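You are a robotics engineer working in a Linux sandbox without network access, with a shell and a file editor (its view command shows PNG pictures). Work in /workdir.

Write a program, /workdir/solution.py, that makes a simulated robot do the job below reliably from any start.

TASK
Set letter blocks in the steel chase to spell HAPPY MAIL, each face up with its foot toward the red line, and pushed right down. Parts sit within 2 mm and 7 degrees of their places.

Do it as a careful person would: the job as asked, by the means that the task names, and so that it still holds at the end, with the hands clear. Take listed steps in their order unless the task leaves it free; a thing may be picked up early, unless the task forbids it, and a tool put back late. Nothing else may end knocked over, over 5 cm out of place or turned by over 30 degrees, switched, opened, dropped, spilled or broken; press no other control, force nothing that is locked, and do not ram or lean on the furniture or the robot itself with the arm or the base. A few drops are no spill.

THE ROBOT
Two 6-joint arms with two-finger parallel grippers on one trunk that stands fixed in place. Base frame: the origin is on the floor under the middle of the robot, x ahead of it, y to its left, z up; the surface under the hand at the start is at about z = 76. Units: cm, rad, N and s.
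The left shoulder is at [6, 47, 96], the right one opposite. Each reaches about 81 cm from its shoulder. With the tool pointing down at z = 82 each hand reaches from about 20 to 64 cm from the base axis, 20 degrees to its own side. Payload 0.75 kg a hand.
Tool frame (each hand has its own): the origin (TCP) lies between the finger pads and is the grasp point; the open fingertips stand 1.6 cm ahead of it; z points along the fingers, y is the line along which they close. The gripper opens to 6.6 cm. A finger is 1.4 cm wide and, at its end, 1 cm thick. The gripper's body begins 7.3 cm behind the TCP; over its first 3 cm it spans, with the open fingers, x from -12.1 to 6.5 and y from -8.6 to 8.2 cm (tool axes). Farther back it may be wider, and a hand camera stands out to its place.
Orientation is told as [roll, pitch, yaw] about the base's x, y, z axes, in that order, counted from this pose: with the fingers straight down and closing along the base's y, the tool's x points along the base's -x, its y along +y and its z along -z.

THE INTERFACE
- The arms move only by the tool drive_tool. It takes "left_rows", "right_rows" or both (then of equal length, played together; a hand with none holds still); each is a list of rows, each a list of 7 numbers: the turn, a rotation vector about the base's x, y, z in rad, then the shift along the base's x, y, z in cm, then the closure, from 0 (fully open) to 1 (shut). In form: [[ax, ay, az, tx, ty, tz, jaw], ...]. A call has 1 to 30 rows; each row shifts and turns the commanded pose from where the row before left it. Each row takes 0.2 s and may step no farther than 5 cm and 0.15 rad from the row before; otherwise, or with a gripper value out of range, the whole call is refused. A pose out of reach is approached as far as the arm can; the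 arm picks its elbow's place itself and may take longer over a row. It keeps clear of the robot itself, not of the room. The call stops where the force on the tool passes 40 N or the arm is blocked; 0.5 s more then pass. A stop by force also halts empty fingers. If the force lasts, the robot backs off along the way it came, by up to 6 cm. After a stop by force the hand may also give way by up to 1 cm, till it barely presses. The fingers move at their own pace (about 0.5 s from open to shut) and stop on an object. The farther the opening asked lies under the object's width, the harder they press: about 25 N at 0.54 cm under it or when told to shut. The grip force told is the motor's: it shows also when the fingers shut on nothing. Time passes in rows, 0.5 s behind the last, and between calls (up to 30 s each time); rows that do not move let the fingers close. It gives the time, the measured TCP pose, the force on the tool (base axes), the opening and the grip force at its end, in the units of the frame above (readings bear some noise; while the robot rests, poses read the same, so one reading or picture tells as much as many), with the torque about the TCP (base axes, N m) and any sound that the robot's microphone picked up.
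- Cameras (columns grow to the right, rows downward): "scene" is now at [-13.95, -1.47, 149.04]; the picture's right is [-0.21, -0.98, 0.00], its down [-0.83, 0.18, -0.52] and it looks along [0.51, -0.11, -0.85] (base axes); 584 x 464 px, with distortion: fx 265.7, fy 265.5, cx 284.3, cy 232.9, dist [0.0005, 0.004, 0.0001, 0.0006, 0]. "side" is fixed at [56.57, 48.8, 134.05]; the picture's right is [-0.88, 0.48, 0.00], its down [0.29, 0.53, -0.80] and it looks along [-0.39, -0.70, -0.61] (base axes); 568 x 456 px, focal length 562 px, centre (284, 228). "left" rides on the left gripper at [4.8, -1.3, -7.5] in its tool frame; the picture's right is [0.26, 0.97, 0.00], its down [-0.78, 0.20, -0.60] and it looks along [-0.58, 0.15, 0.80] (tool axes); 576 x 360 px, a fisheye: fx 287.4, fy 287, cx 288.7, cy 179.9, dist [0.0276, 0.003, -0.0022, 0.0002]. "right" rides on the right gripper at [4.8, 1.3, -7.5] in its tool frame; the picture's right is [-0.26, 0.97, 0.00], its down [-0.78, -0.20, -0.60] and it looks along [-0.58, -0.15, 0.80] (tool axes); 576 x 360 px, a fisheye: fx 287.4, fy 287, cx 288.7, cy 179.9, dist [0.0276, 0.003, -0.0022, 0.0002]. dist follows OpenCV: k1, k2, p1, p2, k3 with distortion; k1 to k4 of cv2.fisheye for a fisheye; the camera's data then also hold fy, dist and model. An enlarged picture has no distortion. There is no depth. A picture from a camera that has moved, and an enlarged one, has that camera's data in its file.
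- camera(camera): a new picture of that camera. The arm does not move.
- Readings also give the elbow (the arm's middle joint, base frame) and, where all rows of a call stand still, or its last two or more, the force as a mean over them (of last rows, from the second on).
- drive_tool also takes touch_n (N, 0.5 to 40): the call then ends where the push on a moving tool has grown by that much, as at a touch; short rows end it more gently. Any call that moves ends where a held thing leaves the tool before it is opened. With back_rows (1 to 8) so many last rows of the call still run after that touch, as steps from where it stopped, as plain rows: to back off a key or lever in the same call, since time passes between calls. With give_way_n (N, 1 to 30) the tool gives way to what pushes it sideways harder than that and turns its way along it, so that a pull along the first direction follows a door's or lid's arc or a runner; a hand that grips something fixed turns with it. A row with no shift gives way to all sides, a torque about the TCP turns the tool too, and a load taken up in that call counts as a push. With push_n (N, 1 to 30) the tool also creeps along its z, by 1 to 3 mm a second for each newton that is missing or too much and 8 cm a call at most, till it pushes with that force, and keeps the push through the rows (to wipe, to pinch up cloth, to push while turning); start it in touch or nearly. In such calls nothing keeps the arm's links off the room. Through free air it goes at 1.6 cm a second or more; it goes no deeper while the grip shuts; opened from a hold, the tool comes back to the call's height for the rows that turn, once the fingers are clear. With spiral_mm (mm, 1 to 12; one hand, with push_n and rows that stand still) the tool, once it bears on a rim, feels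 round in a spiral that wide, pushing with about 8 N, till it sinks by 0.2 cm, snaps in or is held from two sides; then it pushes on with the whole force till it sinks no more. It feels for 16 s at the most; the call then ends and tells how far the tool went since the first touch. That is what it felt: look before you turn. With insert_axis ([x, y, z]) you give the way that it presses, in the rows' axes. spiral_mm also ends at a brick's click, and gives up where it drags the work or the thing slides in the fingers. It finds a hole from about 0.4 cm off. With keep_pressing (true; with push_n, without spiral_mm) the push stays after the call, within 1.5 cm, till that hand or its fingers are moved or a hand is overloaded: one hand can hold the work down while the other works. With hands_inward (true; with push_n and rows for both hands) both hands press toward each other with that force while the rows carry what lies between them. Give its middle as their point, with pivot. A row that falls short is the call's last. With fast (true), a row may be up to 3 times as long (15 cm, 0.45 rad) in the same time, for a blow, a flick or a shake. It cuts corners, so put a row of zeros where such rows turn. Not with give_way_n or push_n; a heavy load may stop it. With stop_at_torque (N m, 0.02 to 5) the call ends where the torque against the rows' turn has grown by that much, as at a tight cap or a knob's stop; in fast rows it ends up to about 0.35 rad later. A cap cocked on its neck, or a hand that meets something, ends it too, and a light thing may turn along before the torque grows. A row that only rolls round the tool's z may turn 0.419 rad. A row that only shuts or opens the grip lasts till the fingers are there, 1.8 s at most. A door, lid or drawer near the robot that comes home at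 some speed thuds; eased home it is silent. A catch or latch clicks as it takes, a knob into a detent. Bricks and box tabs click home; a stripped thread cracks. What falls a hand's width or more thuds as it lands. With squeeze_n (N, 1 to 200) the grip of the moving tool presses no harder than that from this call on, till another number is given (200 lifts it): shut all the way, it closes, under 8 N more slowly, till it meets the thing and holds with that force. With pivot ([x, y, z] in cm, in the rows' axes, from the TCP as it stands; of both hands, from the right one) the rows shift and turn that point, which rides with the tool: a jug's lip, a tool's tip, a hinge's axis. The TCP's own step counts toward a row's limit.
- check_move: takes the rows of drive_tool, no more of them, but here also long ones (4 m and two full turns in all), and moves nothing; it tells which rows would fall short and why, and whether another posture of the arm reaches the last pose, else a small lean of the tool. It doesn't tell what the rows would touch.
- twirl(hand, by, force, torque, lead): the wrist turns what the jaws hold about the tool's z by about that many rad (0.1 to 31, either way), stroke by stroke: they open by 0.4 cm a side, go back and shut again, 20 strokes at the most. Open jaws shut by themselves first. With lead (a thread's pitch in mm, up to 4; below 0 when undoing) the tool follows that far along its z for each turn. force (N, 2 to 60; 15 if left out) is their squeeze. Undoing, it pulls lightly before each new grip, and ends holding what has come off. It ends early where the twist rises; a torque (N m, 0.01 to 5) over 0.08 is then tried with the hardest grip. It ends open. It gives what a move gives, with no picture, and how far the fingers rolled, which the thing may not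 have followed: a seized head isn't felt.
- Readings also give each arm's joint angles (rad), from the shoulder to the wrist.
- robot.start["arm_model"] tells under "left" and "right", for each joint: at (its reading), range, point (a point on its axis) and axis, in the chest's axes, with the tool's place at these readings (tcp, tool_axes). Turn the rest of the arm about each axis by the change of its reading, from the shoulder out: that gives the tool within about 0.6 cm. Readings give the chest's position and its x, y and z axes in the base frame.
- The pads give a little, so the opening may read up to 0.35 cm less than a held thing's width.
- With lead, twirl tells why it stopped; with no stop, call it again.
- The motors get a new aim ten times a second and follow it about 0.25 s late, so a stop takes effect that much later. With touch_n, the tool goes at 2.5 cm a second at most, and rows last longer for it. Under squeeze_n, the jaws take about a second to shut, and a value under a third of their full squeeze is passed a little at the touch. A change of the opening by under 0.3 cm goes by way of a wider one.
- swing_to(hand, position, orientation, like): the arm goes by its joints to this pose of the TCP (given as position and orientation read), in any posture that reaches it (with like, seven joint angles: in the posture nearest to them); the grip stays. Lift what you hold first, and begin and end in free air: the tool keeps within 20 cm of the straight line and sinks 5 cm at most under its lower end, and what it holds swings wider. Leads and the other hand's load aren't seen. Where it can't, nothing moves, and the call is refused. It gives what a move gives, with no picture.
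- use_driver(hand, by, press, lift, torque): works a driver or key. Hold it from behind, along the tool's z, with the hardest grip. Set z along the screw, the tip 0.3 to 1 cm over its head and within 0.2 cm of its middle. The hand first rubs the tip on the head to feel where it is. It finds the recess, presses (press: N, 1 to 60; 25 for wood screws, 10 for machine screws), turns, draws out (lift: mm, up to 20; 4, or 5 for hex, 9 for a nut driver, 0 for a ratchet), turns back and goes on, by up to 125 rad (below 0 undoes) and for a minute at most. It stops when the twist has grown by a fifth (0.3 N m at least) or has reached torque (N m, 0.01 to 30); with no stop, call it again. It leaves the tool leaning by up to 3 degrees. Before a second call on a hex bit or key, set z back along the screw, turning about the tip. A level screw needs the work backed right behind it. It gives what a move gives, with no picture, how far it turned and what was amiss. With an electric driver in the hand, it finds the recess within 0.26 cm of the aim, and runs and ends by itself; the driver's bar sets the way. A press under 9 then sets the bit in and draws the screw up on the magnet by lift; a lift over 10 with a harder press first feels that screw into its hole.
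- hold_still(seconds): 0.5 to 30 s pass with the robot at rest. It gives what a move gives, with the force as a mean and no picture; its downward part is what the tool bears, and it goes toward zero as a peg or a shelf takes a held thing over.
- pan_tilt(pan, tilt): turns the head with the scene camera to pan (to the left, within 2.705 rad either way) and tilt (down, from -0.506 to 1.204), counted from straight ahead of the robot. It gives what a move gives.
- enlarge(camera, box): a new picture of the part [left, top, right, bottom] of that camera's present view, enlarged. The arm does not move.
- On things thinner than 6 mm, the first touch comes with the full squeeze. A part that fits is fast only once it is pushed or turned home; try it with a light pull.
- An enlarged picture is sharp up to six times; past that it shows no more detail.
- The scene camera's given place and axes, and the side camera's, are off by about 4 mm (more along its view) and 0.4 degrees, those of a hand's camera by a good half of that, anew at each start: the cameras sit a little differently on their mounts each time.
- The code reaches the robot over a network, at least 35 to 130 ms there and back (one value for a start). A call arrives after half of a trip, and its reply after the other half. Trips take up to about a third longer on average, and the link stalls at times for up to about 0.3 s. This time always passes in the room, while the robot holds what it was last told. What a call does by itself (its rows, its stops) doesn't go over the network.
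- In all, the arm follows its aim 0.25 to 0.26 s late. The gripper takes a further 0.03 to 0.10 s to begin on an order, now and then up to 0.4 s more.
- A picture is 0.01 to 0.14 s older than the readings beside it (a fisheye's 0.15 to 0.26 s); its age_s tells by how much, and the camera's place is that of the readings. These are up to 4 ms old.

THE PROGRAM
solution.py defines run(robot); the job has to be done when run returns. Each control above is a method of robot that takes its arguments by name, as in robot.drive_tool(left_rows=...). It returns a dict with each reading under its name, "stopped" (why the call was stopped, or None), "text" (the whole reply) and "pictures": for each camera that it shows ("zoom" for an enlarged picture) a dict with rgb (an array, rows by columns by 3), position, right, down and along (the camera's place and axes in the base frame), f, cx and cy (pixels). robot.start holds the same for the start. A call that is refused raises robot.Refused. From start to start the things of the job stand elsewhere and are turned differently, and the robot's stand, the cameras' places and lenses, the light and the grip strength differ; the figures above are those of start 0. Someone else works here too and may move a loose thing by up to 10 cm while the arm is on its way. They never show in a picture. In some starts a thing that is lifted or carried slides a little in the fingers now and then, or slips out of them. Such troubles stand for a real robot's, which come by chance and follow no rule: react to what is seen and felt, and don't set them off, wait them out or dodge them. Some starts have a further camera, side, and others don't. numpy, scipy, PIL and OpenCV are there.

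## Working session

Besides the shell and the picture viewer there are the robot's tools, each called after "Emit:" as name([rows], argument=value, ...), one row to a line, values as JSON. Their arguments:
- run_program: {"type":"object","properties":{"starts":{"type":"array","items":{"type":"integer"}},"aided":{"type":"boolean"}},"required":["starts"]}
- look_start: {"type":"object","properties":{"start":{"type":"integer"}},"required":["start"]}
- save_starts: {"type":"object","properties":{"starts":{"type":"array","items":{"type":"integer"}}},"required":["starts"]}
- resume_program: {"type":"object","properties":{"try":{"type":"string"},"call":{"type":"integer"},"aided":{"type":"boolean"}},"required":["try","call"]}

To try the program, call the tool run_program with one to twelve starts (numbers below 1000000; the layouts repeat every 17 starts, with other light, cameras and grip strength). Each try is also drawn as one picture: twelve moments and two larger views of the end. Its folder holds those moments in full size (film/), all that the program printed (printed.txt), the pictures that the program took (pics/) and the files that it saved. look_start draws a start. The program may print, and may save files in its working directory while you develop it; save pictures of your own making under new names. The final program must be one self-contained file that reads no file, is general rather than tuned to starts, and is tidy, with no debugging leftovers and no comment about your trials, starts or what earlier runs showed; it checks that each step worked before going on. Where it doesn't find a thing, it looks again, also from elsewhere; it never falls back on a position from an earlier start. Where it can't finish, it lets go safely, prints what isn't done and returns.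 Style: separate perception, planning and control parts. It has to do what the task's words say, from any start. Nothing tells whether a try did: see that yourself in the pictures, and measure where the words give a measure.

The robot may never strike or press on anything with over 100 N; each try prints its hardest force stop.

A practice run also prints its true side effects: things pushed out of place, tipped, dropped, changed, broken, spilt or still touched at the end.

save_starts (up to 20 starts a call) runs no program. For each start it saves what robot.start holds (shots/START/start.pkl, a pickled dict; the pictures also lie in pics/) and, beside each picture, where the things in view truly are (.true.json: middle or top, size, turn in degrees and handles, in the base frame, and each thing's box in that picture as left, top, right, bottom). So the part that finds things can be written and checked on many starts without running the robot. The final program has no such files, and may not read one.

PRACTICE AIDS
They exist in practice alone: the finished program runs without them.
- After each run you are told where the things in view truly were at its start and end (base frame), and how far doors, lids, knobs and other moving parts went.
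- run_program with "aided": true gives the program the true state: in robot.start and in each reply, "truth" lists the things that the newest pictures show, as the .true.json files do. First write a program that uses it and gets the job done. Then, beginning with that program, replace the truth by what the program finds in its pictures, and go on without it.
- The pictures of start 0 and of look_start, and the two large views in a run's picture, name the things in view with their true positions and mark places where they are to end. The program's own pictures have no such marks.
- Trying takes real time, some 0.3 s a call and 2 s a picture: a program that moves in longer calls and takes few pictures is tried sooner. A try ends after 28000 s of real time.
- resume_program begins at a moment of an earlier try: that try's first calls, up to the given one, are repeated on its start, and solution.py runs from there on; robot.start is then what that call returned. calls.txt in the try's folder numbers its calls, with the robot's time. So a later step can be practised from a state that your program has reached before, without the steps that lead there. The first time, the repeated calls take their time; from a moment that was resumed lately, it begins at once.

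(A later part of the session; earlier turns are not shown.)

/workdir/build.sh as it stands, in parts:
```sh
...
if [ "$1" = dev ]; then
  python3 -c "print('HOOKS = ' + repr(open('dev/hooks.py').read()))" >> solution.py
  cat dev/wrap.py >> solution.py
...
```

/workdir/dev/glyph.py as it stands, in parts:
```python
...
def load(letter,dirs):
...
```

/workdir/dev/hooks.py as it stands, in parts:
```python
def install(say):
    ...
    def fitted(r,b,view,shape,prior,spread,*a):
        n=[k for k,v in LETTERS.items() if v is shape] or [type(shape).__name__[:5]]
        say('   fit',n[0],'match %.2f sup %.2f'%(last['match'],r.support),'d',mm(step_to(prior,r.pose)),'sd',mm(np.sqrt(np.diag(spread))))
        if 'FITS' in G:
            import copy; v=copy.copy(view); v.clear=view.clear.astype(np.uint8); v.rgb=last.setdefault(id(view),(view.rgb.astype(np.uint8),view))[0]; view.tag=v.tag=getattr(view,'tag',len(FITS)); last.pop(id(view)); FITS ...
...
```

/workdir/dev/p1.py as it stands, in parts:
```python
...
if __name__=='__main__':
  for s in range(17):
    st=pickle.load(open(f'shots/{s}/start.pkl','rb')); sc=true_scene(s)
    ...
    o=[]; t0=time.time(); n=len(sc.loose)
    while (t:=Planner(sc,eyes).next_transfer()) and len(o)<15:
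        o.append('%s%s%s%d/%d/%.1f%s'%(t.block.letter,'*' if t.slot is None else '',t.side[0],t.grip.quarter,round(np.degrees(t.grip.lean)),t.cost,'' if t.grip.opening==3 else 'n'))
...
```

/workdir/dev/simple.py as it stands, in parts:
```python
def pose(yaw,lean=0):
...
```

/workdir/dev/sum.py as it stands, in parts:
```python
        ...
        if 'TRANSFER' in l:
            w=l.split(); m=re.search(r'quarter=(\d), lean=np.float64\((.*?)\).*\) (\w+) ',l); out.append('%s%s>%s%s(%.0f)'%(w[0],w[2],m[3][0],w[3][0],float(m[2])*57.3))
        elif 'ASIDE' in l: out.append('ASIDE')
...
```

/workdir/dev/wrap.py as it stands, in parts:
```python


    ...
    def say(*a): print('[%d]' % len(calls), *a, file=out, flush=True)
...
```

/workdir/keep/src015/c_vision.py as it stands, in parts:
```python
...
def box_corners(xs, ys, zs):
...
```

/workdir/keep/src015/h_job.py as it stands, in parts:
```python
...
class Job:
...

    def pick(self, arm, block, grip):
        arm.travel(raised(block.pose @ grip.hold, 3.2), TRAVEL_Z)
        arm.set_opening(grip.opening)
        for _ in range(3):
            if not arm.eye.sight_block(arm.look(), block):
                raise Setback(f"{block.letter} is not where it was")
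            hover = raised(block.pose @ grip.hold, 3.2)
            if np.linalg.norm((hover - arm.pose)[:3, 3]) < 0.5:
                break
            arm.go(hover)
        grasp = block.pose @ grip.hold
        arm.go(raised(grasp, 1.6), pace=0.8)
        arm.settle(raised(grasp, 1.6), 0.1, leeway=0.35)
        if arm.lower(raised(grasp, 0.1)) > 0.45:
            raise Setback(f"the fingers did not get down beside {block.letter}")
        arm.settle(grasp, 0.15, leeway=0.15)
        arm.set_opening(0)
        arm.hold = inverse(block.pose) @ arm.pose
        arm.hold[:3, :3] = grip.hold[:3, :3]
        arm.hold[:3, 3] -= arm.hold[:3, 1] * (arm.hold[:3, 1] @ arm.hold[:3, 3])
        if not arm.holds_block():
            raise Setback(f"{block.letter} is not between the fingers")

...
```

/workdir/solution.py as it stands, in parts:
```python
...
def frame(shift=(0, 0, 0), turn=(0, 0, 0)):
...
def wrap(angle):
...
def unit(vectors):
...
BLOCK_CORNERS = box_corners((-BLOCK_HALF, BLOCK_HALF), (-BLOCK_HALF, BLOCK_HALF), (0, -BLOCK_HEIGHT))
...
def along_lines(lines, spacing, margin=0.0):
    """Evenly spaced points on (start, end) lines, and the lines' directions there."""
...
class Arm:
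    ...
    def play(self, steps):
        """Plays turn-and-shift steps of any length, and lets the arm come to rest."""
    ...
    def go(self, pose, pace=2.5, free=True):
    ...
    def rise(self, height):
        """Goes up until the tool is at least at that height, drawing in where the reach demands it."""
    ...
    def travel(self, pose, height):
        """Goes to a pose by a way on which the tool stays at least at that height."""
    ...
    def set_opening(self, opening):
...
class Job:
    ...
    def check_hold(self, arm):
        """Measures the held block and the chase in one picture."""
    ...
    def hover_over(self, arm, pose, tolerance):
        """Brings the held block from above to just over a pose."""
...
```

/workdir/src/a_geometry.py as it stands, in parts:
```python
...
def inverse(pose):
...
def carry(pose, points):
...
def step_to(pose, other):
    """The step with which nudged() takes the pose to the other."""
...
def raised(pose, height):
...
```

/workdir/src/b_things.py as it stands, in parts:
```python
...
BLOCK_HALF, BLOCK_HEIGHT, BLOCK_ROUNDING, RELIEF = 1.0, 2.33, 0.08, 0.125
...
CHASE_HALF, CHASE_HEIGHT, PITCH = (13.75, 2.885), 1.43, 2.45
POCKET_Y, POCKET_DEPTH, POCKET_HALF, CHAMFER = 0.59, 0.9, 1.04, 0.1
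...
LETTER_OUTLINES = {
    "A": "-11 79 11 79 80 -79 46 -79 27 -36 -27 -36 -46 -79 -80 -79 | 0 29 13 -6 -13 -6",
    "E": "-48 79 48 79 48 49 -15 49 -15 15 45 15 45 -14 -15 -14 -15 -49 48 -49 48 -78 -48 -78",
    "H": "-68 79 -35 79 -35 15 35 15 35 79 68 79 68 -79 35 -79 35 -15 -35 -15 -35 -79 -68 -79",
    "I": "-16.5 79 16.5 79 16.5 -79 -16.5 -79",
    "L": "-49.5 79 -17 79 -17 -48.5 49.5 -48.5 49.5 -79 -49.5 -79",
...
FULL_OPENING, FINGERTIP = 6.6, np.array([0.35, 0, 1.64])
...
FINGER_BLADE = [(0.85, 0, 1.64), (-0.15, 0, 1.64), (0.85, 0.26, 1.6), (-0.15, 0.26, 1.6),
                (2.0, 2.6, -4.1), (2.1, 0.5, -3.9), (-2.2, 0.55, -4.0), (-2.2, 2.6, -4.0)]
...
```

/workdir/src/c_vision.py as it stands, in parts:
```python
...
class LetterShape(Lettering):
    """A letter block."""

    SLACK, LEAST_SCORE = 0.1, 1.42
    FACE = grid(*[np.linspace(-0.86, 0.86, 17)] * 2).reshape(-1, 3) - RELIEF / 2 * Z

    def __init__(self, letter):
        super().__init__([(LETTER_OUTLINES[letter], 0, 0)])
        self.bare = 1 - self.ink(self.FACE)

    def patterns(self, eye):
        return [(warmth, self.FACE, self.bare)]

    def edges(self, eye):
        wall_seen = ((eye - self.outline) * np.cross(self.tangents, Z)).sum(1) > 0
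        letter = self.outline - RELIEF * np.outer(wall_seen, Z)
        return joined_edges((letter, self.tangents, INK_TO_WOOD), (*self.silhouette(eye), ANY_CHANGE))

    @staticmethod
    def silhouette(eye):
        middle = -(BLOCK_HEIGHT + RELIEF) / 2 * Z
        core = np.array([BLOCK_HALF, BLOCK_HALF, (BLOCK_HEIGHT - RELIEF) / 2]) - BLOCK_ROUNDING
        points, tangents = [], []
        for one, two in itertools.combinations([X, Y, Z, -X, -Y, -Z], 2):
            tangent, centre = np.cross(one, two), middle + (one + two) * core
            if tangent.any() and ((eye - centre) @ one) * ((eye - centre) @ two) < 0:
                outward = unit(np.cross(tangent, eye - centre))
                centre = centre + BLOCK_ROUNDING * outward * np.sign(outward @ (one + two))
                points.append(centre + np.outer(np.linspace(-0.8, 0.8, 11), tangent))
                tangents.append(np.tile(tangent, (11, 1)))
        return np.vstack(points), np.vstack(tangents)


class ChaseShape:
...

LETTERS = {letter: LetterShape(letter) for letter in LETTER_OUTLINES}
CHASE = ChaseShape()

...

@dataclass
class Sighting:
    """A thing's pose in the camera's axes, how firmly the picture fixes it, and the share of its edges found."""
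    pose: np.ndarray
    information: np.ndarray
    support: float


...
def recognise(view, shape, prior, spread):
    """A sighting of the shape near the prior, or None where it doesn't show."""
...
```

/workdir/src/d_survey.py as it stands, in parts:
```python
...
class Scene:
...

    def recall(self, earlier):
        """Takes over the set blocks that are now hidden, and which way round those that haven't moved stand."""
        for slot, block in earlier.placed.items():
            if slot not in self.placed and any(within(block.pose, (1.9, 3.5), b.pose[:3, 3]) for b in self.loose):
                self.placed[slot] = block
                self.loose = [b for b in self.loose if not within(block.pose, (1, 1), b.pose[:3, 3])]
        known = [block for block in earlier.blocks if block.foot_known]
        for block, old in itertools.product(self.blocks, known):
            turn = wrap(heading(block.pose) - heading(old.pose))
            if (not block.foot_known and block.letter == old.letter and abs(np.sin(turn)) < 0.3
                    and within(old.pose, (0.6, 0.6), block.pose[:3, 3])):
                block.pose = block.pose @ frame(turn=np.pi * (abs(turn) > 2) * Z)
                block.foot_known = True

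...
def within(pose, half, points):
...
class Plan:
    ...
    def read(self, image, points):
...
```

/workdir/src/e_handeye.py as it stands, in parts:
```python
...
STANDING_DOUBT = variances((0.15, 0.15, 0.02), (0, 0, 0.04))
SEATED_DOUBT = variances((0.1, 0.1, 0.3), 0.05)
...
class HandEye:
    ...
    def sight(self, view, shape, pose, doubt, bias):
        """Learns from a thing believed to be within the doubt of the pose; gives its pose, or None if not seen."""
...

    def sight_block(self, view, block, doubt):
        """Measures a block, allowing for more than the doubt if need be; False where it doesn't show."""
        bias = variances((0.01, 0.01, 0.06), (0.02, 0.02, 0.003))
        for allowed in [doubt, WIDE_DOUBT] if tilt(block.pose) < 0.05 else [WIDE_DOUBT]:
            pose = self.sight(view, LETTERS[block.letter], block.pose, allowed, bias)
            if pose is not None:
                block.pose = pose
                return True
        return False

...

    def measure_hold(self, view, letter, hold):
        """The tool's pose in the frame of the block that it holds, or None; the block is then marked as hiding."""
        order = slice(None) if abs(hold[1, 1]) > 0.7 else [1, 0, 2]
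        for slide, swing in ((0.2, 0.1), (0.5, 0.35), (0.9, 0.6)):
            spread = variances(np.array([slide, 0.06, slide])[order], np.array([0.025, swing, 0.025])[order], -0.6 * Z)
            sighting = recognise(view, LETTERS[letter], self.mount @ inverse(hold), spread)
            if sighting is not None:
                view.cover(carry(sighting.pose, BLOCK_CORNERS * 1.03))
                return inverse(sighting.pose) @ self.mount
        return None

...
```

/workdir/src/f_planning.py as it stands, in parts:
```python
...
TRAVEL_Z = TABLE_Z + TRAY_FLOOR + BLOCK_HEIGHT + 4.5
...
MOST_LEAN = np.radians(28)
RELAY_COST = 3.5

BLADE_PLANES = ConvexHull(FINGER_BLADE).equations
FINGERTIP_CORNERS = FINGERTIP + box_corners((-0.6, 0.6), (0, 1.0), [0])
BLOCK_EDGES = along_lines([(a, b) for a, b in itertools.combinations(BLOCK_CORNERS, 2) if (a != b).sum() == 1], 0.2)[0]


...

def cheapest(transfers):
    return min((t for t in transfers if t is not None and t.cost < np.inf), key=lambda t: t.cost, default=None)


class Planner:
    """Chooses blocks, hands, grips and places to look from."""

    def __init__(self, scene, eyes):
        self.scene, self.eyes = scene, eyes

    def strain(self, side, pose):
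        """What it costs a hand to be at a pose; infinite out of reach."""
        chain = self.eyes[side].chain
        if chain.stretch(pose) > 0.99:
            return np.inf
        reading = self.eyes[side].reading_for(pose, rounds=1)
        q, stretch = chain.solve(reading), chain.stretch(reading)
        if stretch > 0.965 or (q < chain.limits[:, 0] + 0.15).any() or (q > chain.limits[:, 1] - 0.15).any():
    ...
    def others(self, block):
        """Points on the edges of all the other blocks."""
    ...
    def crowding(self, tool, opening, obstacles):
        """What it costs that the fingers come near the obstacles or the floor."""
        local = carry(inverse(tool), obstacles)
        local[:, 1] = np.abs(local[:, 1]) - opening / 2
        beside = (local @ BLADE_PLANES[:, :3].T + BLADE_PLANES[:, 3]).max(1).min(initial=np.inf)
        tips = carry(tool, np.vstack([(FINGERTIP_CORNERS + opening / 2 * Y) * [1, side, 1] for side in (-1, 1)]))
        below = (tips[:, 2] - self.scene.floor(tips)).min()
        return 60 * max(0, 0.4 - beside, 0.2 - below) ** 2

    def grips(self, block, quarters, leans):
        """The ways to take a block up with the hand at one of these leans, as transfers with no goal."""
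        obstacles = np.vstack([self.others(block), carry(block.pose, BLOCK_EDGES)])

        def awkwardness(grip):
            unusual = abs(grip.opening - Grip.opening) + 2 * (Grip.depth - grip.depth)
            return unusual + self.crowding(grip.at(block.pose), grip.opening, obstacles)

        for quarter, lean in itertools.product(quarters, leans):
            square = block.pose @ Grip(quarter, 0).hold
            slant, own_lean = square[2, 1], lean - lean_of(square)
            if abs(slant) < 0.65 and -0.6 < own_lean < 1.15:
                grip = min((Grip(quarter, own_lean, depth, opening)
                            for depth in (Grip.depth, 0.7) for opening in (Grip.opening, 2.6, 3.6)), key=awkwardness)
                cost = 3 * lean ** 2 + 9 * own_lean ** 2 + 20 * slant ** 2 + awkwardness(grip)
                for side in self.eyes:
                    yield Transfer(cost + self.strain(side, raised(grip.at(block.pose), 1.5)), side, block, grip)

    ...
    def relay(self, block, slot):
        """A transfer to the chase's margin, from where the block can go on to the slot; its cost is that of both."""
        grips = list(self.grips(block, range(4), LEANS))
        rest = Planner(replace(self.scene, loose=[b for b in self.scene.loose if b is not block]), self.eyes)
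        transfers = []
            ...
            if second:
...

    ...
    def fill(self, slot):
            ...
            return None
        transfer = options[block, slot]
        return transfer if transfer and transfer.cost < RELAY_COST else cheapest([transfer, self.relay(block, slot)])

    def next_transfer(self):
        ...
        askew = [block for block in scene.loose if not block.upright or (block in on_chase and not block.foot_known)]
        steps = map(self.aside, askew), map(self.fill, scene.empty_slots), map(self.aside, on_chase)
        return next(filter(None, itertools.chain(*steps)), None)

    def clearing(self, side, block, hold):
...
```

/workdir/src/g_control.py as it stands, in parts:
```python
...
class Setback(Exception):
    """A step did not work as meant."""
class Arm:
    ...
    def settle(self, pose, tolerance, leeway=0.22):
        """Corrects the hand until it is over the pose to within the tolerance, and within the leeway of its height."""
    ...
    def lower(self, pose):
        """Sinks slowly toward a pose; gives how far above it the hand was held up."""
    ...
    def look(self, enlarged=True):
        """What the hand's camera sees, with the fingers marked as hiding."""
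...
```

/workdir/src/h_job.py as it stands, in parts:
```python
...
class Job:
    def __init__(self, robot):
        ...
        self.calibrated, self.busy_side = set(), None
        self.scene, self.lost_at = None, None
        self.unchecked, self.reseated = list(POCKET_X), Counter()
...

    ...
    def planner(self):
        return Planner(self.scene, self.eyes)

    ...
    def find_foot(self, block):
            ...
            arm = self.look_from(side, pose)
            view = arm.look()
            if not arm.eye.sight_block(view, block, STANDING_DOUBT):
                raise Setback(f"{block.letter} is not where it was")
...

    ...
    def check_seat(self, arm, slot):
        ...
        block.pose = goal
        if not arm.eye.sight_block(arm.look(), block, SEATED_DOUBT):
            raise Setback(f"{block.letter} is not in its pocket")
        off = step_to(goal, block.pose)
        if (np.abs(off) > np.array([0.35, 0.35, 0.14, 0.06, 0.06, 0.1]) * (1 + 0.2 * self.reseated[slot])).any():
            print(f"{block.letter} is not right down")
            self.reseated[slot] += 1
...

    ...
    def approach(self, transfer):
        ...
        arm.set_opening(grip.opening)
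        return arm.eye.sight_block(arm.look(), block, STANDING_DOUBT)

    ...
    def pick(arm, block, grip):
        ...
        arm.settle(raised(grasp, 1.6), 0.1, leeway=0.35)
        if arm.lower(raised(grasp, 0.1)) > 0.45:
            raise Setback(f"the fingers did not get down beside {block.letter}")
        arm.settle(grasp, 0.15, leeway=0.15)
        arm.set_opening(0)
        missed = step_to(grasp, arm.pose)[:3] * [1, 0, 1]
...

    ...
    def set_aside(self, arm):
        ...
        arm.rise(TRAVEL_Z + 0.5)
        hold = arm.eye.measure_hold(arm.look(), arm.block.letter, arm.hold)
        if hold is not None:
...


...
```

```bash
cd /workdir && python3 - <<'EOF'
def sub(f,a,b):
    s=open(f).read(); assert s.count(a)==1,(f,a,s.count(a)); open(f,'w').write(s.replace(a,b))
C='src/c_vision.py'
sub(C,'''    """A letter block."""
''','''    """A letter block, of which so much of the height shows."""
''')
sub(C,'''    def __init__(self, letter):
        super().__init__([(LETTER_OUTLINES[letter], 0, 0)])
''','''    def __init__(self, letter, shown_height):
        super().__init__([(LETTER_OUTLINES[letter], 0, 0)])
        self.shown_height = shown_height
''')
sub(C,'''    @staticmethod
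    def silhouette(eye):''','''    def silhouette(self, eye):''')
sub(C,'''                tangents.append(np.tile(tangent, (11, 1)))
        return np.vstack(points), np.vstack(tangents)
''','''                tangents.append(np.tile(tangent, (11, 1)))
        shown = np.vstack(points)[:, 2] > -self.shown_height
        return np.vstack(points)[shown], np.vstack(tangents)[shown]
''')
sub(C,'''LETTERS = {letter: LetterShape(letter) for letter in LETTER_OUTLINES}
''','''LETTERS = {letter: LetterShape(letter, np.inf) for letter in LETTER_OUTLINES}
SUNK_LETTERS = {letter: LetterShape(letter, BLOCK_HEIGHT - POCKET_DEPTH) for letter in LETTER_OUTLINES}
''')
D='src/d_survey.py'
sub(D,'''    def recall(self, earlier):''','''    def shape_of(self, letter, pose):
        """How a block at this pose looks: whole, or with its lower part in a pocket."""
        sunk = pose[2, 3] < self.chase[2, 3] + BLOCK_HEIGHT - 0.05 and within(self.chase, CHASE_HALF, pose[:3, 3])
        return (SUNK_LETTERS if sunk else LETTERS)[letter]

    def recall(self, earlier):''')
E='src/e_handeye.py'
sub(E,"def sight_block(self, view, block, doubt):","def sight_block(self, view, scene, block, doubt):")
sub(E,"self.sight(view, LETTERS[block.letter], block.pose, allowed, bias)","self.sight(view, scene.shape_of(block.letter, block.pose), block.pose, allowed, bias)")
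sub(E,"def measure_hold(self, view, letter, hold):","def measure_hold(self, view, shape, hold):")
sub(E,"recognise(view, LETTERS[letter], self.mount @ inverse(hold), spread)","recognise(view, shape, self.mount @ inverse(hold), spread)")
H='src/h_job.py'
sub(H,"sight_block(view, block, STANDING_DOUBT)","sight_block(view, self.scene, block, STANDING_DOUBT)")
sub(H,"sight_block(arm.look(), block, SEATED_DOUBT)","sight_block(arm.look(), self.scene, block, SEATED_DOUBT)")
sub(H,"sight_block(arm.look(), block, STANDING_DOUBT)","sight_block(arm.look(), self.scene, block, STANDING_DOUBT)")
sub(H,'''        view = arm.look()
        hold = arm.eye.measure_hold(view, arm.block.letter, arm.hold) if''','''        view, shape = arm.look(), self.scene.shape_of(arm.block.letter, arm.held)
        hold = arm.eye.measure_hold(view, shape, arm.hold) if''')
sub(H,"measure_hold(arm.look(), arm.block.letter, arm.hold)","measure_hold(arm.look(), LETTERS[arm.block.letter], arm.hold)")
sub(H,'''        off = step_to(goal, block.pose)
        if (np.abs(off) > np.array([0.35, 0.35, 0.14, 0.06, 0.06, 0.1]) * (1 + 0.2 * self.reseated[slot])).any():
''','''        off, leniency = step_to(goal, block.pose), 1 + 0.2 * self.reseated[slot]
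        if max(np.linalg.norm(off[:2]) / 0.3, off[2] / 0.12, np.linalg.norm(off[3:]) / 0.07) > leniency:
''')
sub(H,'''    @staticmethod
    def pick(arm, block, grip):''','''    def pick(self, arm, block, grip):''')
sub(H,'''        if arm.lower(raised(grasp, 0.1)) > 0.45:
            raise Setback(f"the fingers did not get down beside {block.letter}")
        arm.settle(grasp, 0.15, leeway=0.15)
''','''        if arm.lower(raised(grasp, 0.1)) < 0.45:
            arm.settle(grasp, 0.15, leeway=0.15)
        if (arm.pose - grasp)[2, 3] > 0.3:
            self.bumps.extend(fingertips(arm.pose, grip.opening))
            raise Setback(f"the fingers did not get down beside {block.letter}")
''')
sub(H,"self.scene, self.lost_at = None, None","self.scene, self.lost_at, self.bumps = None, None, []")
sub(H,"return Planner(self.scene, self.eyes)","return Planner(self.scene, self.eyes, self.bumps)")
F='src/f_planning.py'
sub(F,'''RELAY_COST = 3.5

BLADE_PLANES = ConvexHull(FINGER_BLADE).equations
FINGERTIP_CORNERS = FINGERTIP + box_corners((-0.6, 0.6), (0, 1.0), [0])
''','''RELAY_COST, FAIR_COST = 3.5, 7.0

FINGERTIP_CORNERS = FINGERTIP + box_corners((-0.7, 0.7), (0, 1.0), [0])
FINGER_PLANES = ConvexHull(np.vstack([FINGER_BLADE, FINGERTIP_CORNERS])).equations
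''')
sub(F,'''def cheapest(transfers):
    return min((t for t in transfers if t is not None and t.cost < np.inf), key=lambda t: t.cost, default=None)
''','''def fingertips(tool, opening):
    """The corners of both fingers' ends."""
    return carry(tool, np.vstack([(FINGERTIP_CORNERS + opening / 2 * Y) * [1, side, 1] for side in (-1, 1)]))


def cheapest(transfers, good_enough=0.0):
    """The first transfer that costs less than what is good enough, else the cheapest; None if there is none."""
    best = None
    for transfer in filter(None, transfers):
        if transfer.cost < (best.cost if best else np.inf):
            best = transfer
            if best.cost < good_enough:
                break
    return best
''')
sub(F,'''class Planner:
    """Chooses blocks, hands, grips and places to look from."""

    def __init__(self, scene, eyes):
        self.scene, self.eyes = scene, eyes
''','''@dataclass
class Planner:
    """Chooses blocks, hands, grips and places to look from. Bumps are points where the fingers were held up."""
    scene: Scene
    eyes: dict
    bumps: list
''')
sub(F,'''BLADE_PLANES[:, :3].T + BLADE_PLANES[:, 3]''','''FINGER_PLANES[:, :3].T + FINGER_PLANES[:, 3]''')
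sub(F,'''        tips = carry(tool, np.vstack([(FINGERTIP_CORNERS + opening / 2 * Y) * [1, side, 1] for side in (-1, 1)]))
''','''        tips = fingertips(tool, opening)
''')
sub(F,"return 60 * max(0, 0.4 - beside, 0.2 - below) ** 2","return 70 * max(0, 0.28 - beside, 0.2 - below) ** 2")
sub(F,"obstacles = np.vstack([self.others(block), carry(block.pose, BLOCK_EDGES)])","obstacles = np.vstack([self.others(block), carry(block.pose, BLOCK_EDGES), *self.bumps])")
sub(F,"rest = Planner(replace(self.scene, loose=[b for b in self.scene.loose if b is not block]), self.eyes)","rest = replace(self, scene=replace(self.scene, loose=[b for b in self.scene.loose if b is not block]))")
sub(F,'''        steps = map(self.aside, askew), map(self.fill, scene.empty_slots), map(self.aside, on_chase)
        return next(filter(None, itertools.chain(*steps)), None)
''','''        return (cheapest(map(self.aside, askew)) or cheapest(map(self.fill, scene.empty_slots), FAIR_COST)
                or cheapest(map(self.aside, on_chase)))
''')
sub(F,'''        transfer = options[block, slot]
        return transfer if transfer and transfer.cost < RELAY_COST else cheapest([transfer, self.relay(block, slot)])
''','''        return cheapest((way(block, slot) for way in (self.direct, self.relay)), RELAY_COST)
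''')
sub('dev/hooks.py',"if v is shape]","if v is shape or SUNK_LETTERS[k] is shape]")
sub('dev/p1.py',"Planner(sc,eyes)","Planner(sc,eyes,[])")
s=open('dev/p1.py').read().replace("for s in range(17):","for s in map(int,sys.argv[1:]):"); open('dev/p1.py','w').write(s)
EOF
./build.sh dev; nproc; for g in "0 1 2 3" "4 5 6 7" "8 9 10 11" "12 13 14 15"; do OMP_NUM_THREADS=1 python3 dev/p1.py $g & done; wait
```

```text
1634 solution.py
2
8 14 9 2s Hl2/14/1.0 Al2/0/0.0 Pl2/0/0.0 Pr2/-7/0.2 Yl2/0/0.1 Mr0/0/0.0 Ar2/0/0.0 Il2/14/1.9n Ll2/14/1.9
9 13 9 13s Hr0/14/1.8 Al2/0/0.0 Pl2/7/0.7 Pr2/0/0.1 Yr2/-7/0.3 Mr0/0/0.0 Ar2/0/0.0 I*l0/7/3.9 Ir2/0/0.0 L*l2/0/3.5 Lr2/0/0.0
10 14 9 13s Hr0/22/1.8 Al2/0/0.1 Pl2/14/2.3n Pr2/0/0.1 Yr2/7/0.7 Mr0/0/0.0 Ar2/0/0.0 I*l3/14/4.3 Ir2/0/0.0 L*l2/0/3.5 Lr2/0/0.0
11 14 9 2s Hl2/14/1.3 Al2/0/0.0 Pl2/0/0.0 Pr2/-7/0.2 Yl2/7/0.2 Mr0/0/0.0 Ar2/0/0.0 Il2/7/0.9 Ll2/14/1.9
12 14 9 14s Hr0/22/1.9 Al2/0/0.0 Pl2/7/0.6 Pr2/0/0.1 Yr2/-7/0.5 Mr0/0/0.0 Ar2/-7/0.8n I*l2/7/4.1 Ir2/0/0.0 L*l2/0/3.5 Lr2/0/0.0
13 14 9 9s Hr0/0/0.0 Al2/0/0.0 Pr2/0/0.0 Pr2/0/1.8n Yr2/0/0.0 Mr0/0/0.0 Ar2/0/0.0 Ir2/-22/2.5 L*l0/0/3.5 Lr2/0/0.0
14 14 9 8s Hr0/0/0.4n Al2/0/0.1 Pr2/0/0.0 Pr2/-7/1.8n Yr2/0/0.0 Mr2/0/0.0 Ar2/0/0.0 Ir2/-22/2.1 L*l0/0/3.5 Lr2/0/0.0
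15 14 9 11s Hr0/0/0.0 Al2/7/0.3 Pr2/0/0.0 Pr2/0/0.0 Yr2/0/0.0 Mr0/0/0.0 Ar2/0/0.0 Ir2/22/3.6 L*l0/0/3.5 Lr2/0/0.0
0 14 9 8s Hr0/7/0.2 Al2/0/0.0 Pr2/0/0.0 Pr2/7/0.3 Yr2/0/0.0 Mr0/0/0.0 Ar2/0/0.0 Ir2/-22/3.4 L*l0/0/3.5 Lr2/0/0.0
1 14 9 13s Hr0/22/1.8 Al2/0/0.2 Pl2/7/1.1 Pr2/0/0.1 Yr2/-7/0.3 Mr0/0/0.0 Ar2/0/0.0 I*l3/14/4.3 Ir2/0/0.0 L*l2/0/3.5 Lr2/0/0.0
2 14 9 12s Hr0/22/1.8 Al2/0/0.0 Pr2/-7/0.3 Pl2/14/2.8n Yr2/-7/0.3 Mr0/0/0.0 Ar2/0/0.0 I*l3/14/4.3 Ir2/0/0.0 L*l2/0/3.5 Lr2/0/0.0
3 14 9 10s Hr0/22/1.8 Al2/0/0.1 Pl2/7/1.1 Pr2/0/0.1 Yr2/-7/0.3 Mr2/0/0.0 Ar2/0/0.0 I*l1/-14/4.2 Ir2/0/0.0 L*l2/0/3.5 Lr2/0/0.0
4 13 9 15s Hr0/7/0.4 Al2/0/0.0 Pr2/0/0.0 Pr2/0/0.0 Yr2/0/0.0 Mr2/0/0.0 Ar2/0/0.0 I*l2/14/4.3 Ir2/0/0.0 L*l0/0/3.5 Lr2/0/0.0
5 14 9 14s Hl2/14/1.1 Al2/0/0.0 Pl2/0/0.0 P*r1/7/4.2 Pl2/0/0.0 Yl2/7/0.3 Mr0/0/0.0 Ar2/0/0.1 Il2/14/2.0 L*l2/0/3.5 Lr2/0/0.0
6 13 9 10s Hr0/7/1.7n Al2/-7/3.5n Pr2/0/0.0 Pr2/7/0.2 Yr2/0/0.0 Mr0/0/0.0 Ar2/0/0.0 I*l3/22/5.4 Ir2/0/0.0 Lr2/-22/3.2
7 14 9 8s Hr0/14/3.2n Al2/0/0.2 Pr2/-14/0.7 Pr2/0/0.1 Yr2/7/0.5 Mr0/0/0.0 Ar2/0/0.0 I*l3/14/4.3 Ir2/0/0.0 L*l2/0/3.5 Lr2/0/0.0
```

```bash
cd /workdir && python3 - <<'EOF'
def sub(f,a,b):
    s=open(f).read(); assert s.count(a)==1,(f,a,s.count(a)); open(f,'w').write(s.replace(a,b))
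F='src/f_planning.py'
sub(F,'''BLOCK_EDGES = along_lines([(a, b) for a, b in itertools.combinations(BLOCK_CORNERS, 2) if (a != b).sum() == 1], 0.2)[0]
''','''BLOCK_EDGES = np.vstack([np.linspace(a, b, 11) for a, b in itertools.combinations(BLOCK_CORNERS, 2)
                         if (a != b).sum() == 1])
''')
EOF
cat > dev/provoke.py <<'EOF'
def provoke(say):
    """Development only: lets blocks go at chosen moments."""
    G=globals(); n={'t':0}; plan=PROVOKE
    ins=Job.insert
    def insert(j,arm,goal,opening):
        n['t']+=1; what=plan.get(n['t'])
        if what is None: return ins(j,arm,goal,opening)
        say('PROVOKE',what); mouth=raised(goal,POCKET_DEPTH)
        if what[0]=='drop':      # somewhere on the way
            arm.rise(TRAVEL_Z+.3); p=arm.pose; q=raised(mouth,2)@arm.hold
            p[:2,3]+=what[1]*(q-p)[:2,3]; arm.go(p)
        if what[0]=='onto':      # over the edge of the nearest other block
            arm.rise(TRAVEL_Z+.3); p=arm.pose; h=arm.held
            b=min((b for b in j.scene.loose if b is not arm.block),key=lambda b:np.linalg.norm((b.pose-h)[:2,3]))
            p[:2,3]+=(b.pose-h)[:2,3]-what[1]*unit((b.pose-h)[:2,3]); arm.go(p)
        if what[0] in('mouth','half'):
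            arm.travel(raised(mouth,2)@arm.hold,TRAVEL_Z+.3); j.check_hold(arm); j.hover_over(arm,mouth@frame(what[1]),.04)
        arm.set_opening(3.4); arm.jaw=1.0; arm.play([])
        raise Setback('provoked')
    Job.insert=insert
provoke(say)
EOF
cat > build.sh <<'EOF'
#!/bin/bash
cd /workdir
cat src/[a-z]_*.py > solution.py
if [ "$1" = dev ]; then
  python3 -c "print('HOOKS = ' + repr(open('dev/hooks.py').read() + (open('dev/provoke.py').read() if '$2' else '')))" >> solution.py
  [ -n "$2" ] && echo "PROVOKE = $(cat $2)" >> solution.py
  cat dev/wrap.py >> solution.py
fi
python3 -m py_compile solution.py && wc -l solution.py
EOF
echo "{1:('mouth',(0.3,0,0)),3:('onto',1.5),5:('mouth',(0,0.45,0)),7:('drop',0.6),9:('mouth',(0.55,0.1,0))}" > dev/pv1.txt
./build.sh dev dev/pv1.txt; for g in "0 6 7" "8 15 11"; do OMP_NUM_THREADS=1 python3 dev/p1.py $g & done; wait
```

```text
1636 solution.py
8 14 9 1s Hl2/14/1.0 Al2/0/0.0 Pl2/0/0.0 Pr2/-7/0.2 Yl2/0/0.1 Mr0/0/0.0 Ar2/0/0.0 Il2/7/2.0n Ll2/14/2.8
15 14 9 7s Hr0/0/0.0 Al2/7/0.3 Pr2/0/0.0 Pr2/0/0.0 Yr2/0/0.0 Mr0/0/0.0 Ar2/0/0.0 Ir2/22/3.7 L*l0/0/3.5 Lr2/0/0.0
11 14 9 1s Hl2/14/1.5n Al2/0/0.0 Pl2/0/0.0 Pr2/-7/0.2 Yl2/7/0.2 Mr0/0/0.0 Ar2/0/0.0 Il2/7/0.9 Ll2/14/2.8
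0 14 9 4s Hr0/7/0.2 Al2/0/0.0 Pr2/0/0.0 Pr2/7/0.3 Yr2/0/0.0 Mr0/0/0.0 Ar2/0/0.0 Ir2/-22/3.4 L*l0/0/3.5 Lr2/0/0.0
6 13 9 6s Hr0/7/2.2n Al2/-7/3.8n Pr2/0/0.0 Pr2/7/0.2 Yr2/0/0.0 Mr0/0/0.0 Ar2/0/0.0 I*l3/22/5.4 Ir2/0/0.0 Lr2/-22/3.2
7 14 9 6s Hr2/-22/3.2n Al2/0/0.2 Pr2/-14/0.7 Pr2/0/0.1 Yr2/7/0.5 Mr0/0/0.0 Ar2/0/0.0 I*l3/14/4.3 Ir2/0/0.0 L*l2/0/3.5 Lr2/0/0.0
```

Emit:
run_program(starts=[0,5], aided=true)

```text
start 0: the program ran to its end; ended at 4001 s after 1168 calls; force stops 0; side effects: none; picture: runs/017_start0/film.png
truly, at the start (base frame, cm): letter h block middle [44.0, -6.0, 77.6], turned -94.0 degrees; letter a block middle [39.0, -17.0, 77.6], turned 175.0 degrees; letter p block middle [38.5, -0.6, 77.6], turned -1.0 degrees; letter p block middle [43.9, -15.4, 77.6], turned -89.0 degrees; letter y block middle [36.6, -6.6, 77.6], turned -162.0 degrees; letter m block middle [32.6, -35.7, 77.2], turned -93.0 degrees; letter a block middle [44.5, 11.0, 77.6], turned -151.0 degrees; letter i block middle [43.7, 4.9, 77.6], turned -88.0 degrees; letter l block middle [38.1, 9.9, 77.6], turned -81.0 degrees; letter e block middle [38.8, -11.4, 77.6], turned -76.0 degrees; letter t block middle [44.5, -22.1, 77.6], turned -79.0 degrees; letter r block middle [44.2, -11.5, 77.6], turned -99.0 degrees; steel chase middle [29.2, -9.0, 76.7], turned -90.0 degrees; type tray middle [41.3, -6.1, 76.5], turned -88.0 degrees; letter o block middle [38.3, 4.6, 77.6], turned -93.0 degrees; letter s block middle [43.9, -0.7, 77.6], turned -99.0 degrees
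truly, at the end (base frame, cm): letter h block middle [36.7, -3.3, 77.4], turned -169.0 degrees; letter a block middle [29.8, -15.1, 77.7], turned -90.0 degrees; letter p block middle [29.8, -2.8, 77.7], turned -90.0 degrees; letter p block middle [45.5, -18.6, 77.4], turned -169.0 degrees; letter y block middle [29.8, -7.7, 77.7], turned -90.0 degrees; letter m block middle [32.3, -25.1, 77.0], turned 16.0 degrees; letter a block middle [29.8, -0.5, 77.7], turned -90.0 degrees; letter i block middle [38.6, -17.7, 77.4], turned 180.0 degrees; letter l block middle [38.2, 9.9, 77.6], turned -81.0 degrees; letter t block middle [44.4, -22.9, 77.6], turned -75.0 degrees; black card strip middle [57.3, -37.5, 76.0]; patterned paper strip middle [59.9, -45.2, 76.1]; card scrap middle [54.5, -23.5, 76.0], turned -76.0 degrees; letter e block middle [38.8, -11.3, 77.6], turned -76.0 degrees; letter r block middle [44.2, -11.5, 77.6], turned -99.0 degrees; steel chase middle [29.2, -9.0, 76.7], turned -90.0 degrees
truly, parts that move: letter scale tare button slides from 0 (shut) to 2 (open) mm: -0 at the start, -0 to -0 on the way, -0 at the end; top craft drawer unit drawer slides from 0 (shut) to 455 (open) mm: 0 at the start, 0 to 0 on the way, 0 at the end; corner rounder lever turns from 0 (shut) to 16 (open) degrees: -0 at the start, -0 to -0 on the way, -0 at the end; pink envelope flap turns from 0 (shut) to 175 (open) degrees: 15 at the start, 15 to 15 on the way, 15 at the end; finished flipbook cover turns from 0 (shut) to 160 (open) degrees: -0 at the start, -0 to -0 on the way, -0 at the end; finished flipbook flap turns from -8 (shut) to 150 (open) degrees: -0 at the start, -0 to -0 on the way, -0 at the end
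Looking again: provoked
Looking again: the right hand was stopped: stopped in row 11 (right hand): the held thing left the tool; the commanded pose is now the measured one
Searching for H
Looking again: the fingers did not get down beside H
Searching for H
Looking again: H is not where it was
Searching for H
Searching for H
Looking again: provoked
Looking again: the fingers did not get down beside Y
Looking again: provoked
Looking again: Y is not where it was
Looking again: Y is not where it was
Looking again: provoked
Looking again: provoked
Looking again: I is not where it was
Looking again: I is not where it was
Looking again: I is not where it was
Looking again: I is not where it was
Looking again: I is not where it was
Not set: H in place 1, P in place 4, M in place 7, I in place 9, L in place 10
Not checked: A in place 2, P in place 3, Y in place 5, A in place 8

start 5: the program ran to its end; ended at 23 s after 41 calls; force stops 0; side effects: none; picture: runs/017_start5/film.png
truly, at the start (base frame, cm): letter h block middle [48.1, 3.6, 77.6], turned -10.0 degrees; letter a block middle [43.7, -6.9, 77.6], turned 175.0 degrees; letter p block middle [43.4, 9.5, 77.6], turned -2.0 degrees; letter p block middle [49.1, -6.8, 77.6], turned 100.0 degrees; letter y block middle [43.5, 4.0, 77.6], turned -100.0 degrees; letter m block middle [42.4, -13.7, 77.6], turned 54.0 degrees; letter a block middle [47.5, 22.5, 77.6], turned -117.0 degrees; letter i block middle [48.6, 14.9, 77.6], turned -89.0 degrees; letter l block middle [43.1, 20.0, 77.6], turned -81.0 degrees; steel chase middle [34.2, 1.0, 76.7], turned -90.0 degrees; letter e block middle [43.6, -1.2, 77.6], turned -77.0 degrees; letter r block middle [49.0, -1.5, 77.6], turned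 -99.0 degrees; type tray middle [46.2, 4.0, 76.5], turned -89.0 degrees; letter t block middle [49.2, -12.0, 77.6], turned -79.0 degrees; letter s block middle [48.8, 9.4, 77.6], turned -99.0 degrees; letter o block middle [43.2, 14.8, 77.6], turned -94.0 degrees
truly, at the end (base frame, cm): letter h block middle [48.1, 3.6, 77.6], turned -10.0 degrees; letter a block middle [43.7, -6.9, 77.6], turned 175.0 degrees; letter p block middle [43.4, 9.5, 77.6], turned -2.0 degrees; letter p block middle [49.1, -6.8, 77.6], turned 100.0 degrees; letter y block middle [43.5, 4.0, 77.6], turned -100.0 degrees; letter m block middle [42.4, -13.7, 77.6], turned 54.0 degrees; letter a block middle [47.5, 22.5, 77.6], turned -117.0 degrees; letter i block middle [48.6, 14.9, 77.6], turned -89.0 degrees; letter l block middle [43.1, 20.0, 77.6], turned -81.0 degrees; steel chase middle [34.2, 1.0, 76.7], turned -90.0 degrees; letter e block middle [43.6, -1.2, 77.6], turned -77.0 degrees; letter r block middle [49.0, -1.5, 77.6], turned -99.0 degrees; letter t block middle [49.2, -12.0, 77.6], turned -79.0 degrees; type tray middle [46.2, 4.0, 76.5], turned -89.0 degrees; letter s block middle [48.8, 9.4, 77.6], turned -99.0 degrees; letter o block middle [43.2, 14.8, 77.6], turned -94.0 degrees
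Looking again: it found no way there; nothing moved
Looking again: it found no way there; nothing moved
Looking again: it found no way there; nothing moved
Looking again: it found no way there; nothing moved
Looking again: it found no way there; nothing moved
Looking again: it found no way there; nothing moved
Looking again: it found no way there; nothing moved
Looking again: it found no way there; nothing moved
Looking again: it found no way there; nothing moved
Looking again: it found no way there; nothing moved
Looking again: it found no way there; nothing moved
Looking again: it found no way there; nothing moved
Looking again: it found no way there; nothing moved
Looking again: it found no way there; nothing moved
Looking again: it found no way there; nothing moved
Looking again: it found no way there; nothing moved
The hands are not clear: it found no way there; nothing moved
The hands are not clear: it found no way there; nothing moved
The hands are not clear: it found no way there; nothing moved
Not set: H in place 1, A in place 2, P in place 3, P in place 4, Y in place 5, M in place 7, A in place 8, I in place 9, L in place 10
```

```bash
cd /workdir && head -12 runs/017_start5/calls.txt | cut -c1-260; python3 - <<'EOF'
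import pickle,numpy as np
np.set_printoptions(precision=2,suppress=True,linewidth=200)
for d in ('017_start5','013_start5','016_start141'):
    s,c=pickle.load(open(f'runs/{d}/log.pkl','rb'))
    print(d,s['left_position'],s['left_orientation'],s['right_position'],s['right_orientation'])
    for n,k,r in c[:7]: print('  ',n,{a:np.array(b) if not isinstance(b,str) else b for a,b in k.items() if 'rows' not in a},r.get('left_position'),r.get('right_position'),r.get('stopped'))
for i in range(17):
    s=pickle.load(open(f'shots/{i}/start.pkl','rb')); print(i,s['left_position'],s['right_position'],np.array(s['left_orientation']+s['right_orientation']))
EOF
```

```text
1 1.8 s drive_tool
2 2.7 s swing_to
3 4.4 s swing_to
4 5.8 s drive_tool
5 6.7 s drive_tool
6 7.7 s drive_tool
7 8.6 s drive_tool
8 9.6 s drive_tool
9 10.5 s drive_tool
10 11.4 s drive_tool
11 12.4 s drive_tool
12 13.3 s drive_tool
017_start5 [30.36, 18.29, 107.97] [0.008, 0.007, -0.002] [35.25, -3.47, 102.09] [-0.012, 0.008, 0.002]
   drive_tool {} [30.29, 18.33, 112.92] [35.25, -3.46, 102.08] None
   swing_to {'hand': 'left', 'position': array([ 30.29,  18.33, 113.92]), 'orientation': array([ 0.,  0., -0.]), 'like': array([ 0.87,  0.1 ,  0.  ,  1.18, -0.  ,  1.87,  0.87])} [30.23, 18.35, 113.42] [35.25, -3.46, 102.07] None
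   swing_to {'hand': 'left', 'position': array([ 32.,  45., 104.]), 'orientation': array([0., 0., 0.]), 'like': array([ 0.08, -0.32,  0.  ,  1.97, -0.  ,  1.49,  0.08])} [32.22, 44.81, 103.48] [35.25, -3.46, 102.06] None
   drive_tool {} [32.12, 44.86, 103.35] [35.29, -3.43, 106.16] None
   drive_tool {} [32.11, 44.87, 103.34] [35.26, -3.48, 106.16] None
   drive_tool {} [32.1, 44.87, 103.34] [35.19, -3.57, 106.18] None
   drive_tool {} [32.09, 44.88, 103.33] [35.17, -3.61, 106.22] NoneTraceback (most recent call last):
  File "<stdin>", line 4, in <module>
FileNotFoundError: [Errno 2] No such file or directory: 'runs/013_start5/log.pkl'
```

```bash
cd /workdir && grep -E "SURVEY|TRANSFER|GUESSES \[\(|PRINT|PROVOKE|ASIDE" runs/017_start0/diag.txt | sed 's/np.float64//; s/array//g' | cut -c1-170 | head -70
```

```text
[11] SURVEY chase [29.28 -9.7  77.43] placed {} loose YOTMIAPEALSPHR
[21] TRANSFER H right Grip(quarter=0, lean=(0.0), depth=1.05, opening=3.0) 0 0.1 [44.09 -6.71 78.73]
[41] PROVOKE ('mouth', (0.3, 0, 0))
[51] PRINT Looking again: provoked
[51] ASIDE H
[55] PRINT Looking again: the right hand was stopped: stopped in row 11 (right hand): the held thing left the tool; the commanded pose is now the measured one
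[65] SURVEY chase [29.28 -9.7  77.43] placed {} loose IYOTMALPSPAER
[65] PRINT Searching for H
[68]   GUESSES [(([59.17,  9.82, 77.45]), 127), (([59.63,  9.95, 77.59]), 32)]
[74]   GUESSES [(([ 36.58, -13.16,  77.1 ]), 88), (([ 37.09, -12.98,  77.55]), 74)]
[86]   GUESSES [(([35.14, -2.61, 78.08]), 40), (([35.11, -2.22, 79.07]), 116), (([35.25, -3.31, 77.35]), 40), (([35.27, -2.49, 78.67]), 97)]
[104] TRANSFER H left Grip(quarter=2, lean=(0.9818910142930198), depth=1.05, opening=3.0) None 12.4 [35.08 -3.28 78.18]
[108] TRANSFER H left Grip(quarter=2, lean=(0.8515625664776555), depth=0.7, opening=3.6) None 21.6 [35.76 -3.39 77.55]
[115] PRINT Looking again: the fingers did not get down beside H
[123] SURVEY chase [29.5  -9.7  77.43] placed {} loose AMTSOEYPPALIR
[123] PRINT Searching for H
[132]   GUESSES [(([ 37.39, -12.05,  77.96]), 93), (([ 36.21, -12.44,  76.74]), 81)]
[142]   GUESSES [(([35.28, -3.6 , 76.75]), 125), (([35.3 , -2.49, 78.73]), 96), (([35.25, -3.57, 76.74]), 42), (([35.48, -3.71, 77.23]), 49)]
[152] TRANSFER H right Grip(quarter=1, lean=(0.801063899255418), depth=1.05, opening=2.6) None 10.0 [37.13 -4.42 77.41]
[158] PRINT Looking again: H is not where it was
[166] SURVEY chase [29.12 -9.62 77.43] placed {} loose MPTYAOPLEARSI
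[166] PRINT Searching for H
[169]   GUESSES [(([ 19.16, -15.48,  77.3 ]), 39), (([ 19.18, -15.78,  76.46]), 126), (([ 19.91, -13.87,  78.24]), 123)]
[180]   GUESSES [(([ 19.48, -12.47,  78.4 ]), 66), (([ 20.42, -12.35,  78.72]), 65), (([ 19.96, -12.31,  78.57]), 102)]
[198]   GUESSES [(([ 44.55, -29.11,  77.48]), 120)]
[203]   GUESSES [(([35.87, -3.01, 77.84]), 127)]
[206]   GUESSES [(([ 37.18, -23.9 ,  79.45]), 8), (([ 37.41, -23.48,  79.65]), 106)]
[215]   GUESSES [(([ 44.72, -29.92,  78.29]), 76)]
[234]   GUESSES [(([37.74, -2.  , 77.54]), 104), (([34.67, -4.77, 79.04]), 90)]
[252]   GUESSES [(([49.56, 33.8 , 77.46]), 31)]
[262]   GUESSES [(([36.38, 17.77, 77.4 ]), 145)]
[272]   GUESSES [(([35.38, -6.93, 78.28]), 42)]
[303]   GUESSES [(([29.21, -1.4 , 78.79]), 43), (([29.16, -1.39, 78.84]), 43), (([30.27, -1.55, 77.65]), 112), (([28.86, -1.38, 79.07]), 120)]
[319]   GUESSES [(([36.63,  2.7 , 78.02]), 78), (([36.23,  4.13, 77.72]), 39)]
[335]   GUESSES [(([45.9 , 12.19, 78.63]), 125)]
[349]   GUESSES [(([36.26, -0.59, 78.96]), 35), (([36.42, -0.57, 79.31]), 53), (([35.9 , -1.68, 77.95]), 39), (([35.64, -2.17, 77.22]), 113)]
[403]   GUESSES [(([20.31,  9.04, 76.94]), 40)]
[425]   GUESSES [(([ 47.51, -15.41,  77.22]), 91)]
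[429] PRINT Searching for H
[436]   GUESSES [(([ 33.24, -18.34,  77.87]), 102)]
[441]   GUESSES [(([29.25, -5.48, 79.28]), 124)]
[446]   GUESSES [(([ 20.5, -15.9,  77.4]), 45), (([ 20.6 , -15.95,  77.48]), 130), (([ 22.61, -16.61,  79.28]), 46), (([ 21.31, -16.17,  78.16]), 134)]
[459]   GUESSES [(([21.07,  6.81, 78.47]), 77)]
[469]   GUESSES [(([29.64, -4.63, 78.63]), 42), (([29.55, -4.13, 78.3 ]), 35), (([29.72, -4.49, 78.75]), 122)]
[497]   GUESSES [(([34.81, -3.35, 78.95]), 103)]
[508]   GUESSES [(([ 37.7 , -18.52,  78.38]), 67), (([ 37.25, -18.23,  77.83]), 87), (([ 37.49, -18.22,  78.1 ]), 83), (([ 38.01, -17.54,  78.6 ]), 51), (([20.52,  5.41, 
[536]   GUESSES [(([39.04, 11.07, 79.33]), 66)]
[544]   GUESSES [(([35.13, -3.38, 78.45]), 80)]
[551]   GUESSES [(([35.85,  9.84, 77.4 ]), 18), (([57.92, 15.55, 77.39]), 33)]
[582]   GUESSES [(([29.55, -3.17, 79.61]), 75)]
[591]   GUESSES [(([ 33.32, -15.39,  78.29]), 44), (([35.79, -2.04, 77.43]), 58), (([36.4 , -2.34, 78.31]), 57)]
[611]   GUESSES [(([60.94, 31.72, 77.06]), 124), (([60.26, 31.2 , 77.36]), 41), (([59.58, 30.69, 77.92]), 26), (([59.65, 30.74, 77.85]), 117)]
[627]   GUESSES [(([40.85, 14.66, 77.24]), 42)]
[639]   GUESSES [(([35.66, -4.2 , 77.15]), 74), (([35.21, -2.68, 77.93]), 77), (([35.37, -2.83, 78.78]), 108), (([34.93, -2.4 , 78.11]), 98)]
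[664]   GUESSES [(([ 30.75, -27.56,  78.38]), 131), (([ 29.19, -18.52,  78.5 ]), 42)]
[673]   GUESSES [(([ 58.15, -43.09,  77.81]), 36)]
[689]   GUESSES [(([35.67, -8.7 , 77.91]), 105)]
[699]   GUESSES [(([29.76, -4.11, 77.74]), 139)]
[714]   GUESSES [(([ 33.95, -16.79,  78.6 ]), 67), (([ 33.81, -15.52,  78.52]), 100)]
[731]   GUESSES [(([ 32.95, -19.62,  78.74]), 70)]
[741]   GUESSES [(([23.3 , 13.91, 78.36]), 126), (([23.2 , 13.69, 78.26]), 29), (([22.8 , 12.54, 77.96]), 70), (([22.52, 12.42, 77.69]), 87), (([23.44, 14.14, 78.64]), 12
[754]   GUESSES [(([22.29, 20.65, 77.44]), 107)]
[759]   GUESSES [(([ 19.46, -44.13,  77.65]), 123)]
[762] TRANSFER A left Grip(quarter=0, lean=(0.0), depth=1.05, opening=3.0) 1 0.0 [44.32 10.32 78.73]
[789] TRANSFER P right Grip(quarter=2, lean=(0.0), depth=1.05, opening=3.0) 2 0.0 [ 43.76 -16.04  78.73]
[799] PROVOKE ('onto', 1.5)
[803] PRINT Looking again: provoked
[811] SURVEY chase [29.28 -9.7  77.43] placed {1: 'A'} loose MOYLTEIAPRS
[811] TRANSFER P right Grip(quarter=2, lean=(-0.12217304763960307), depth=1.05, opening=3.0) 2 2.4 [38.96 -1.08 78.73]
[839] TRANSFER Y right Grip(quarter=0, lean=(0.0), depth=1.05, opening=3.6) 4 1.1 [36.72 -7.44 78.73]
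```

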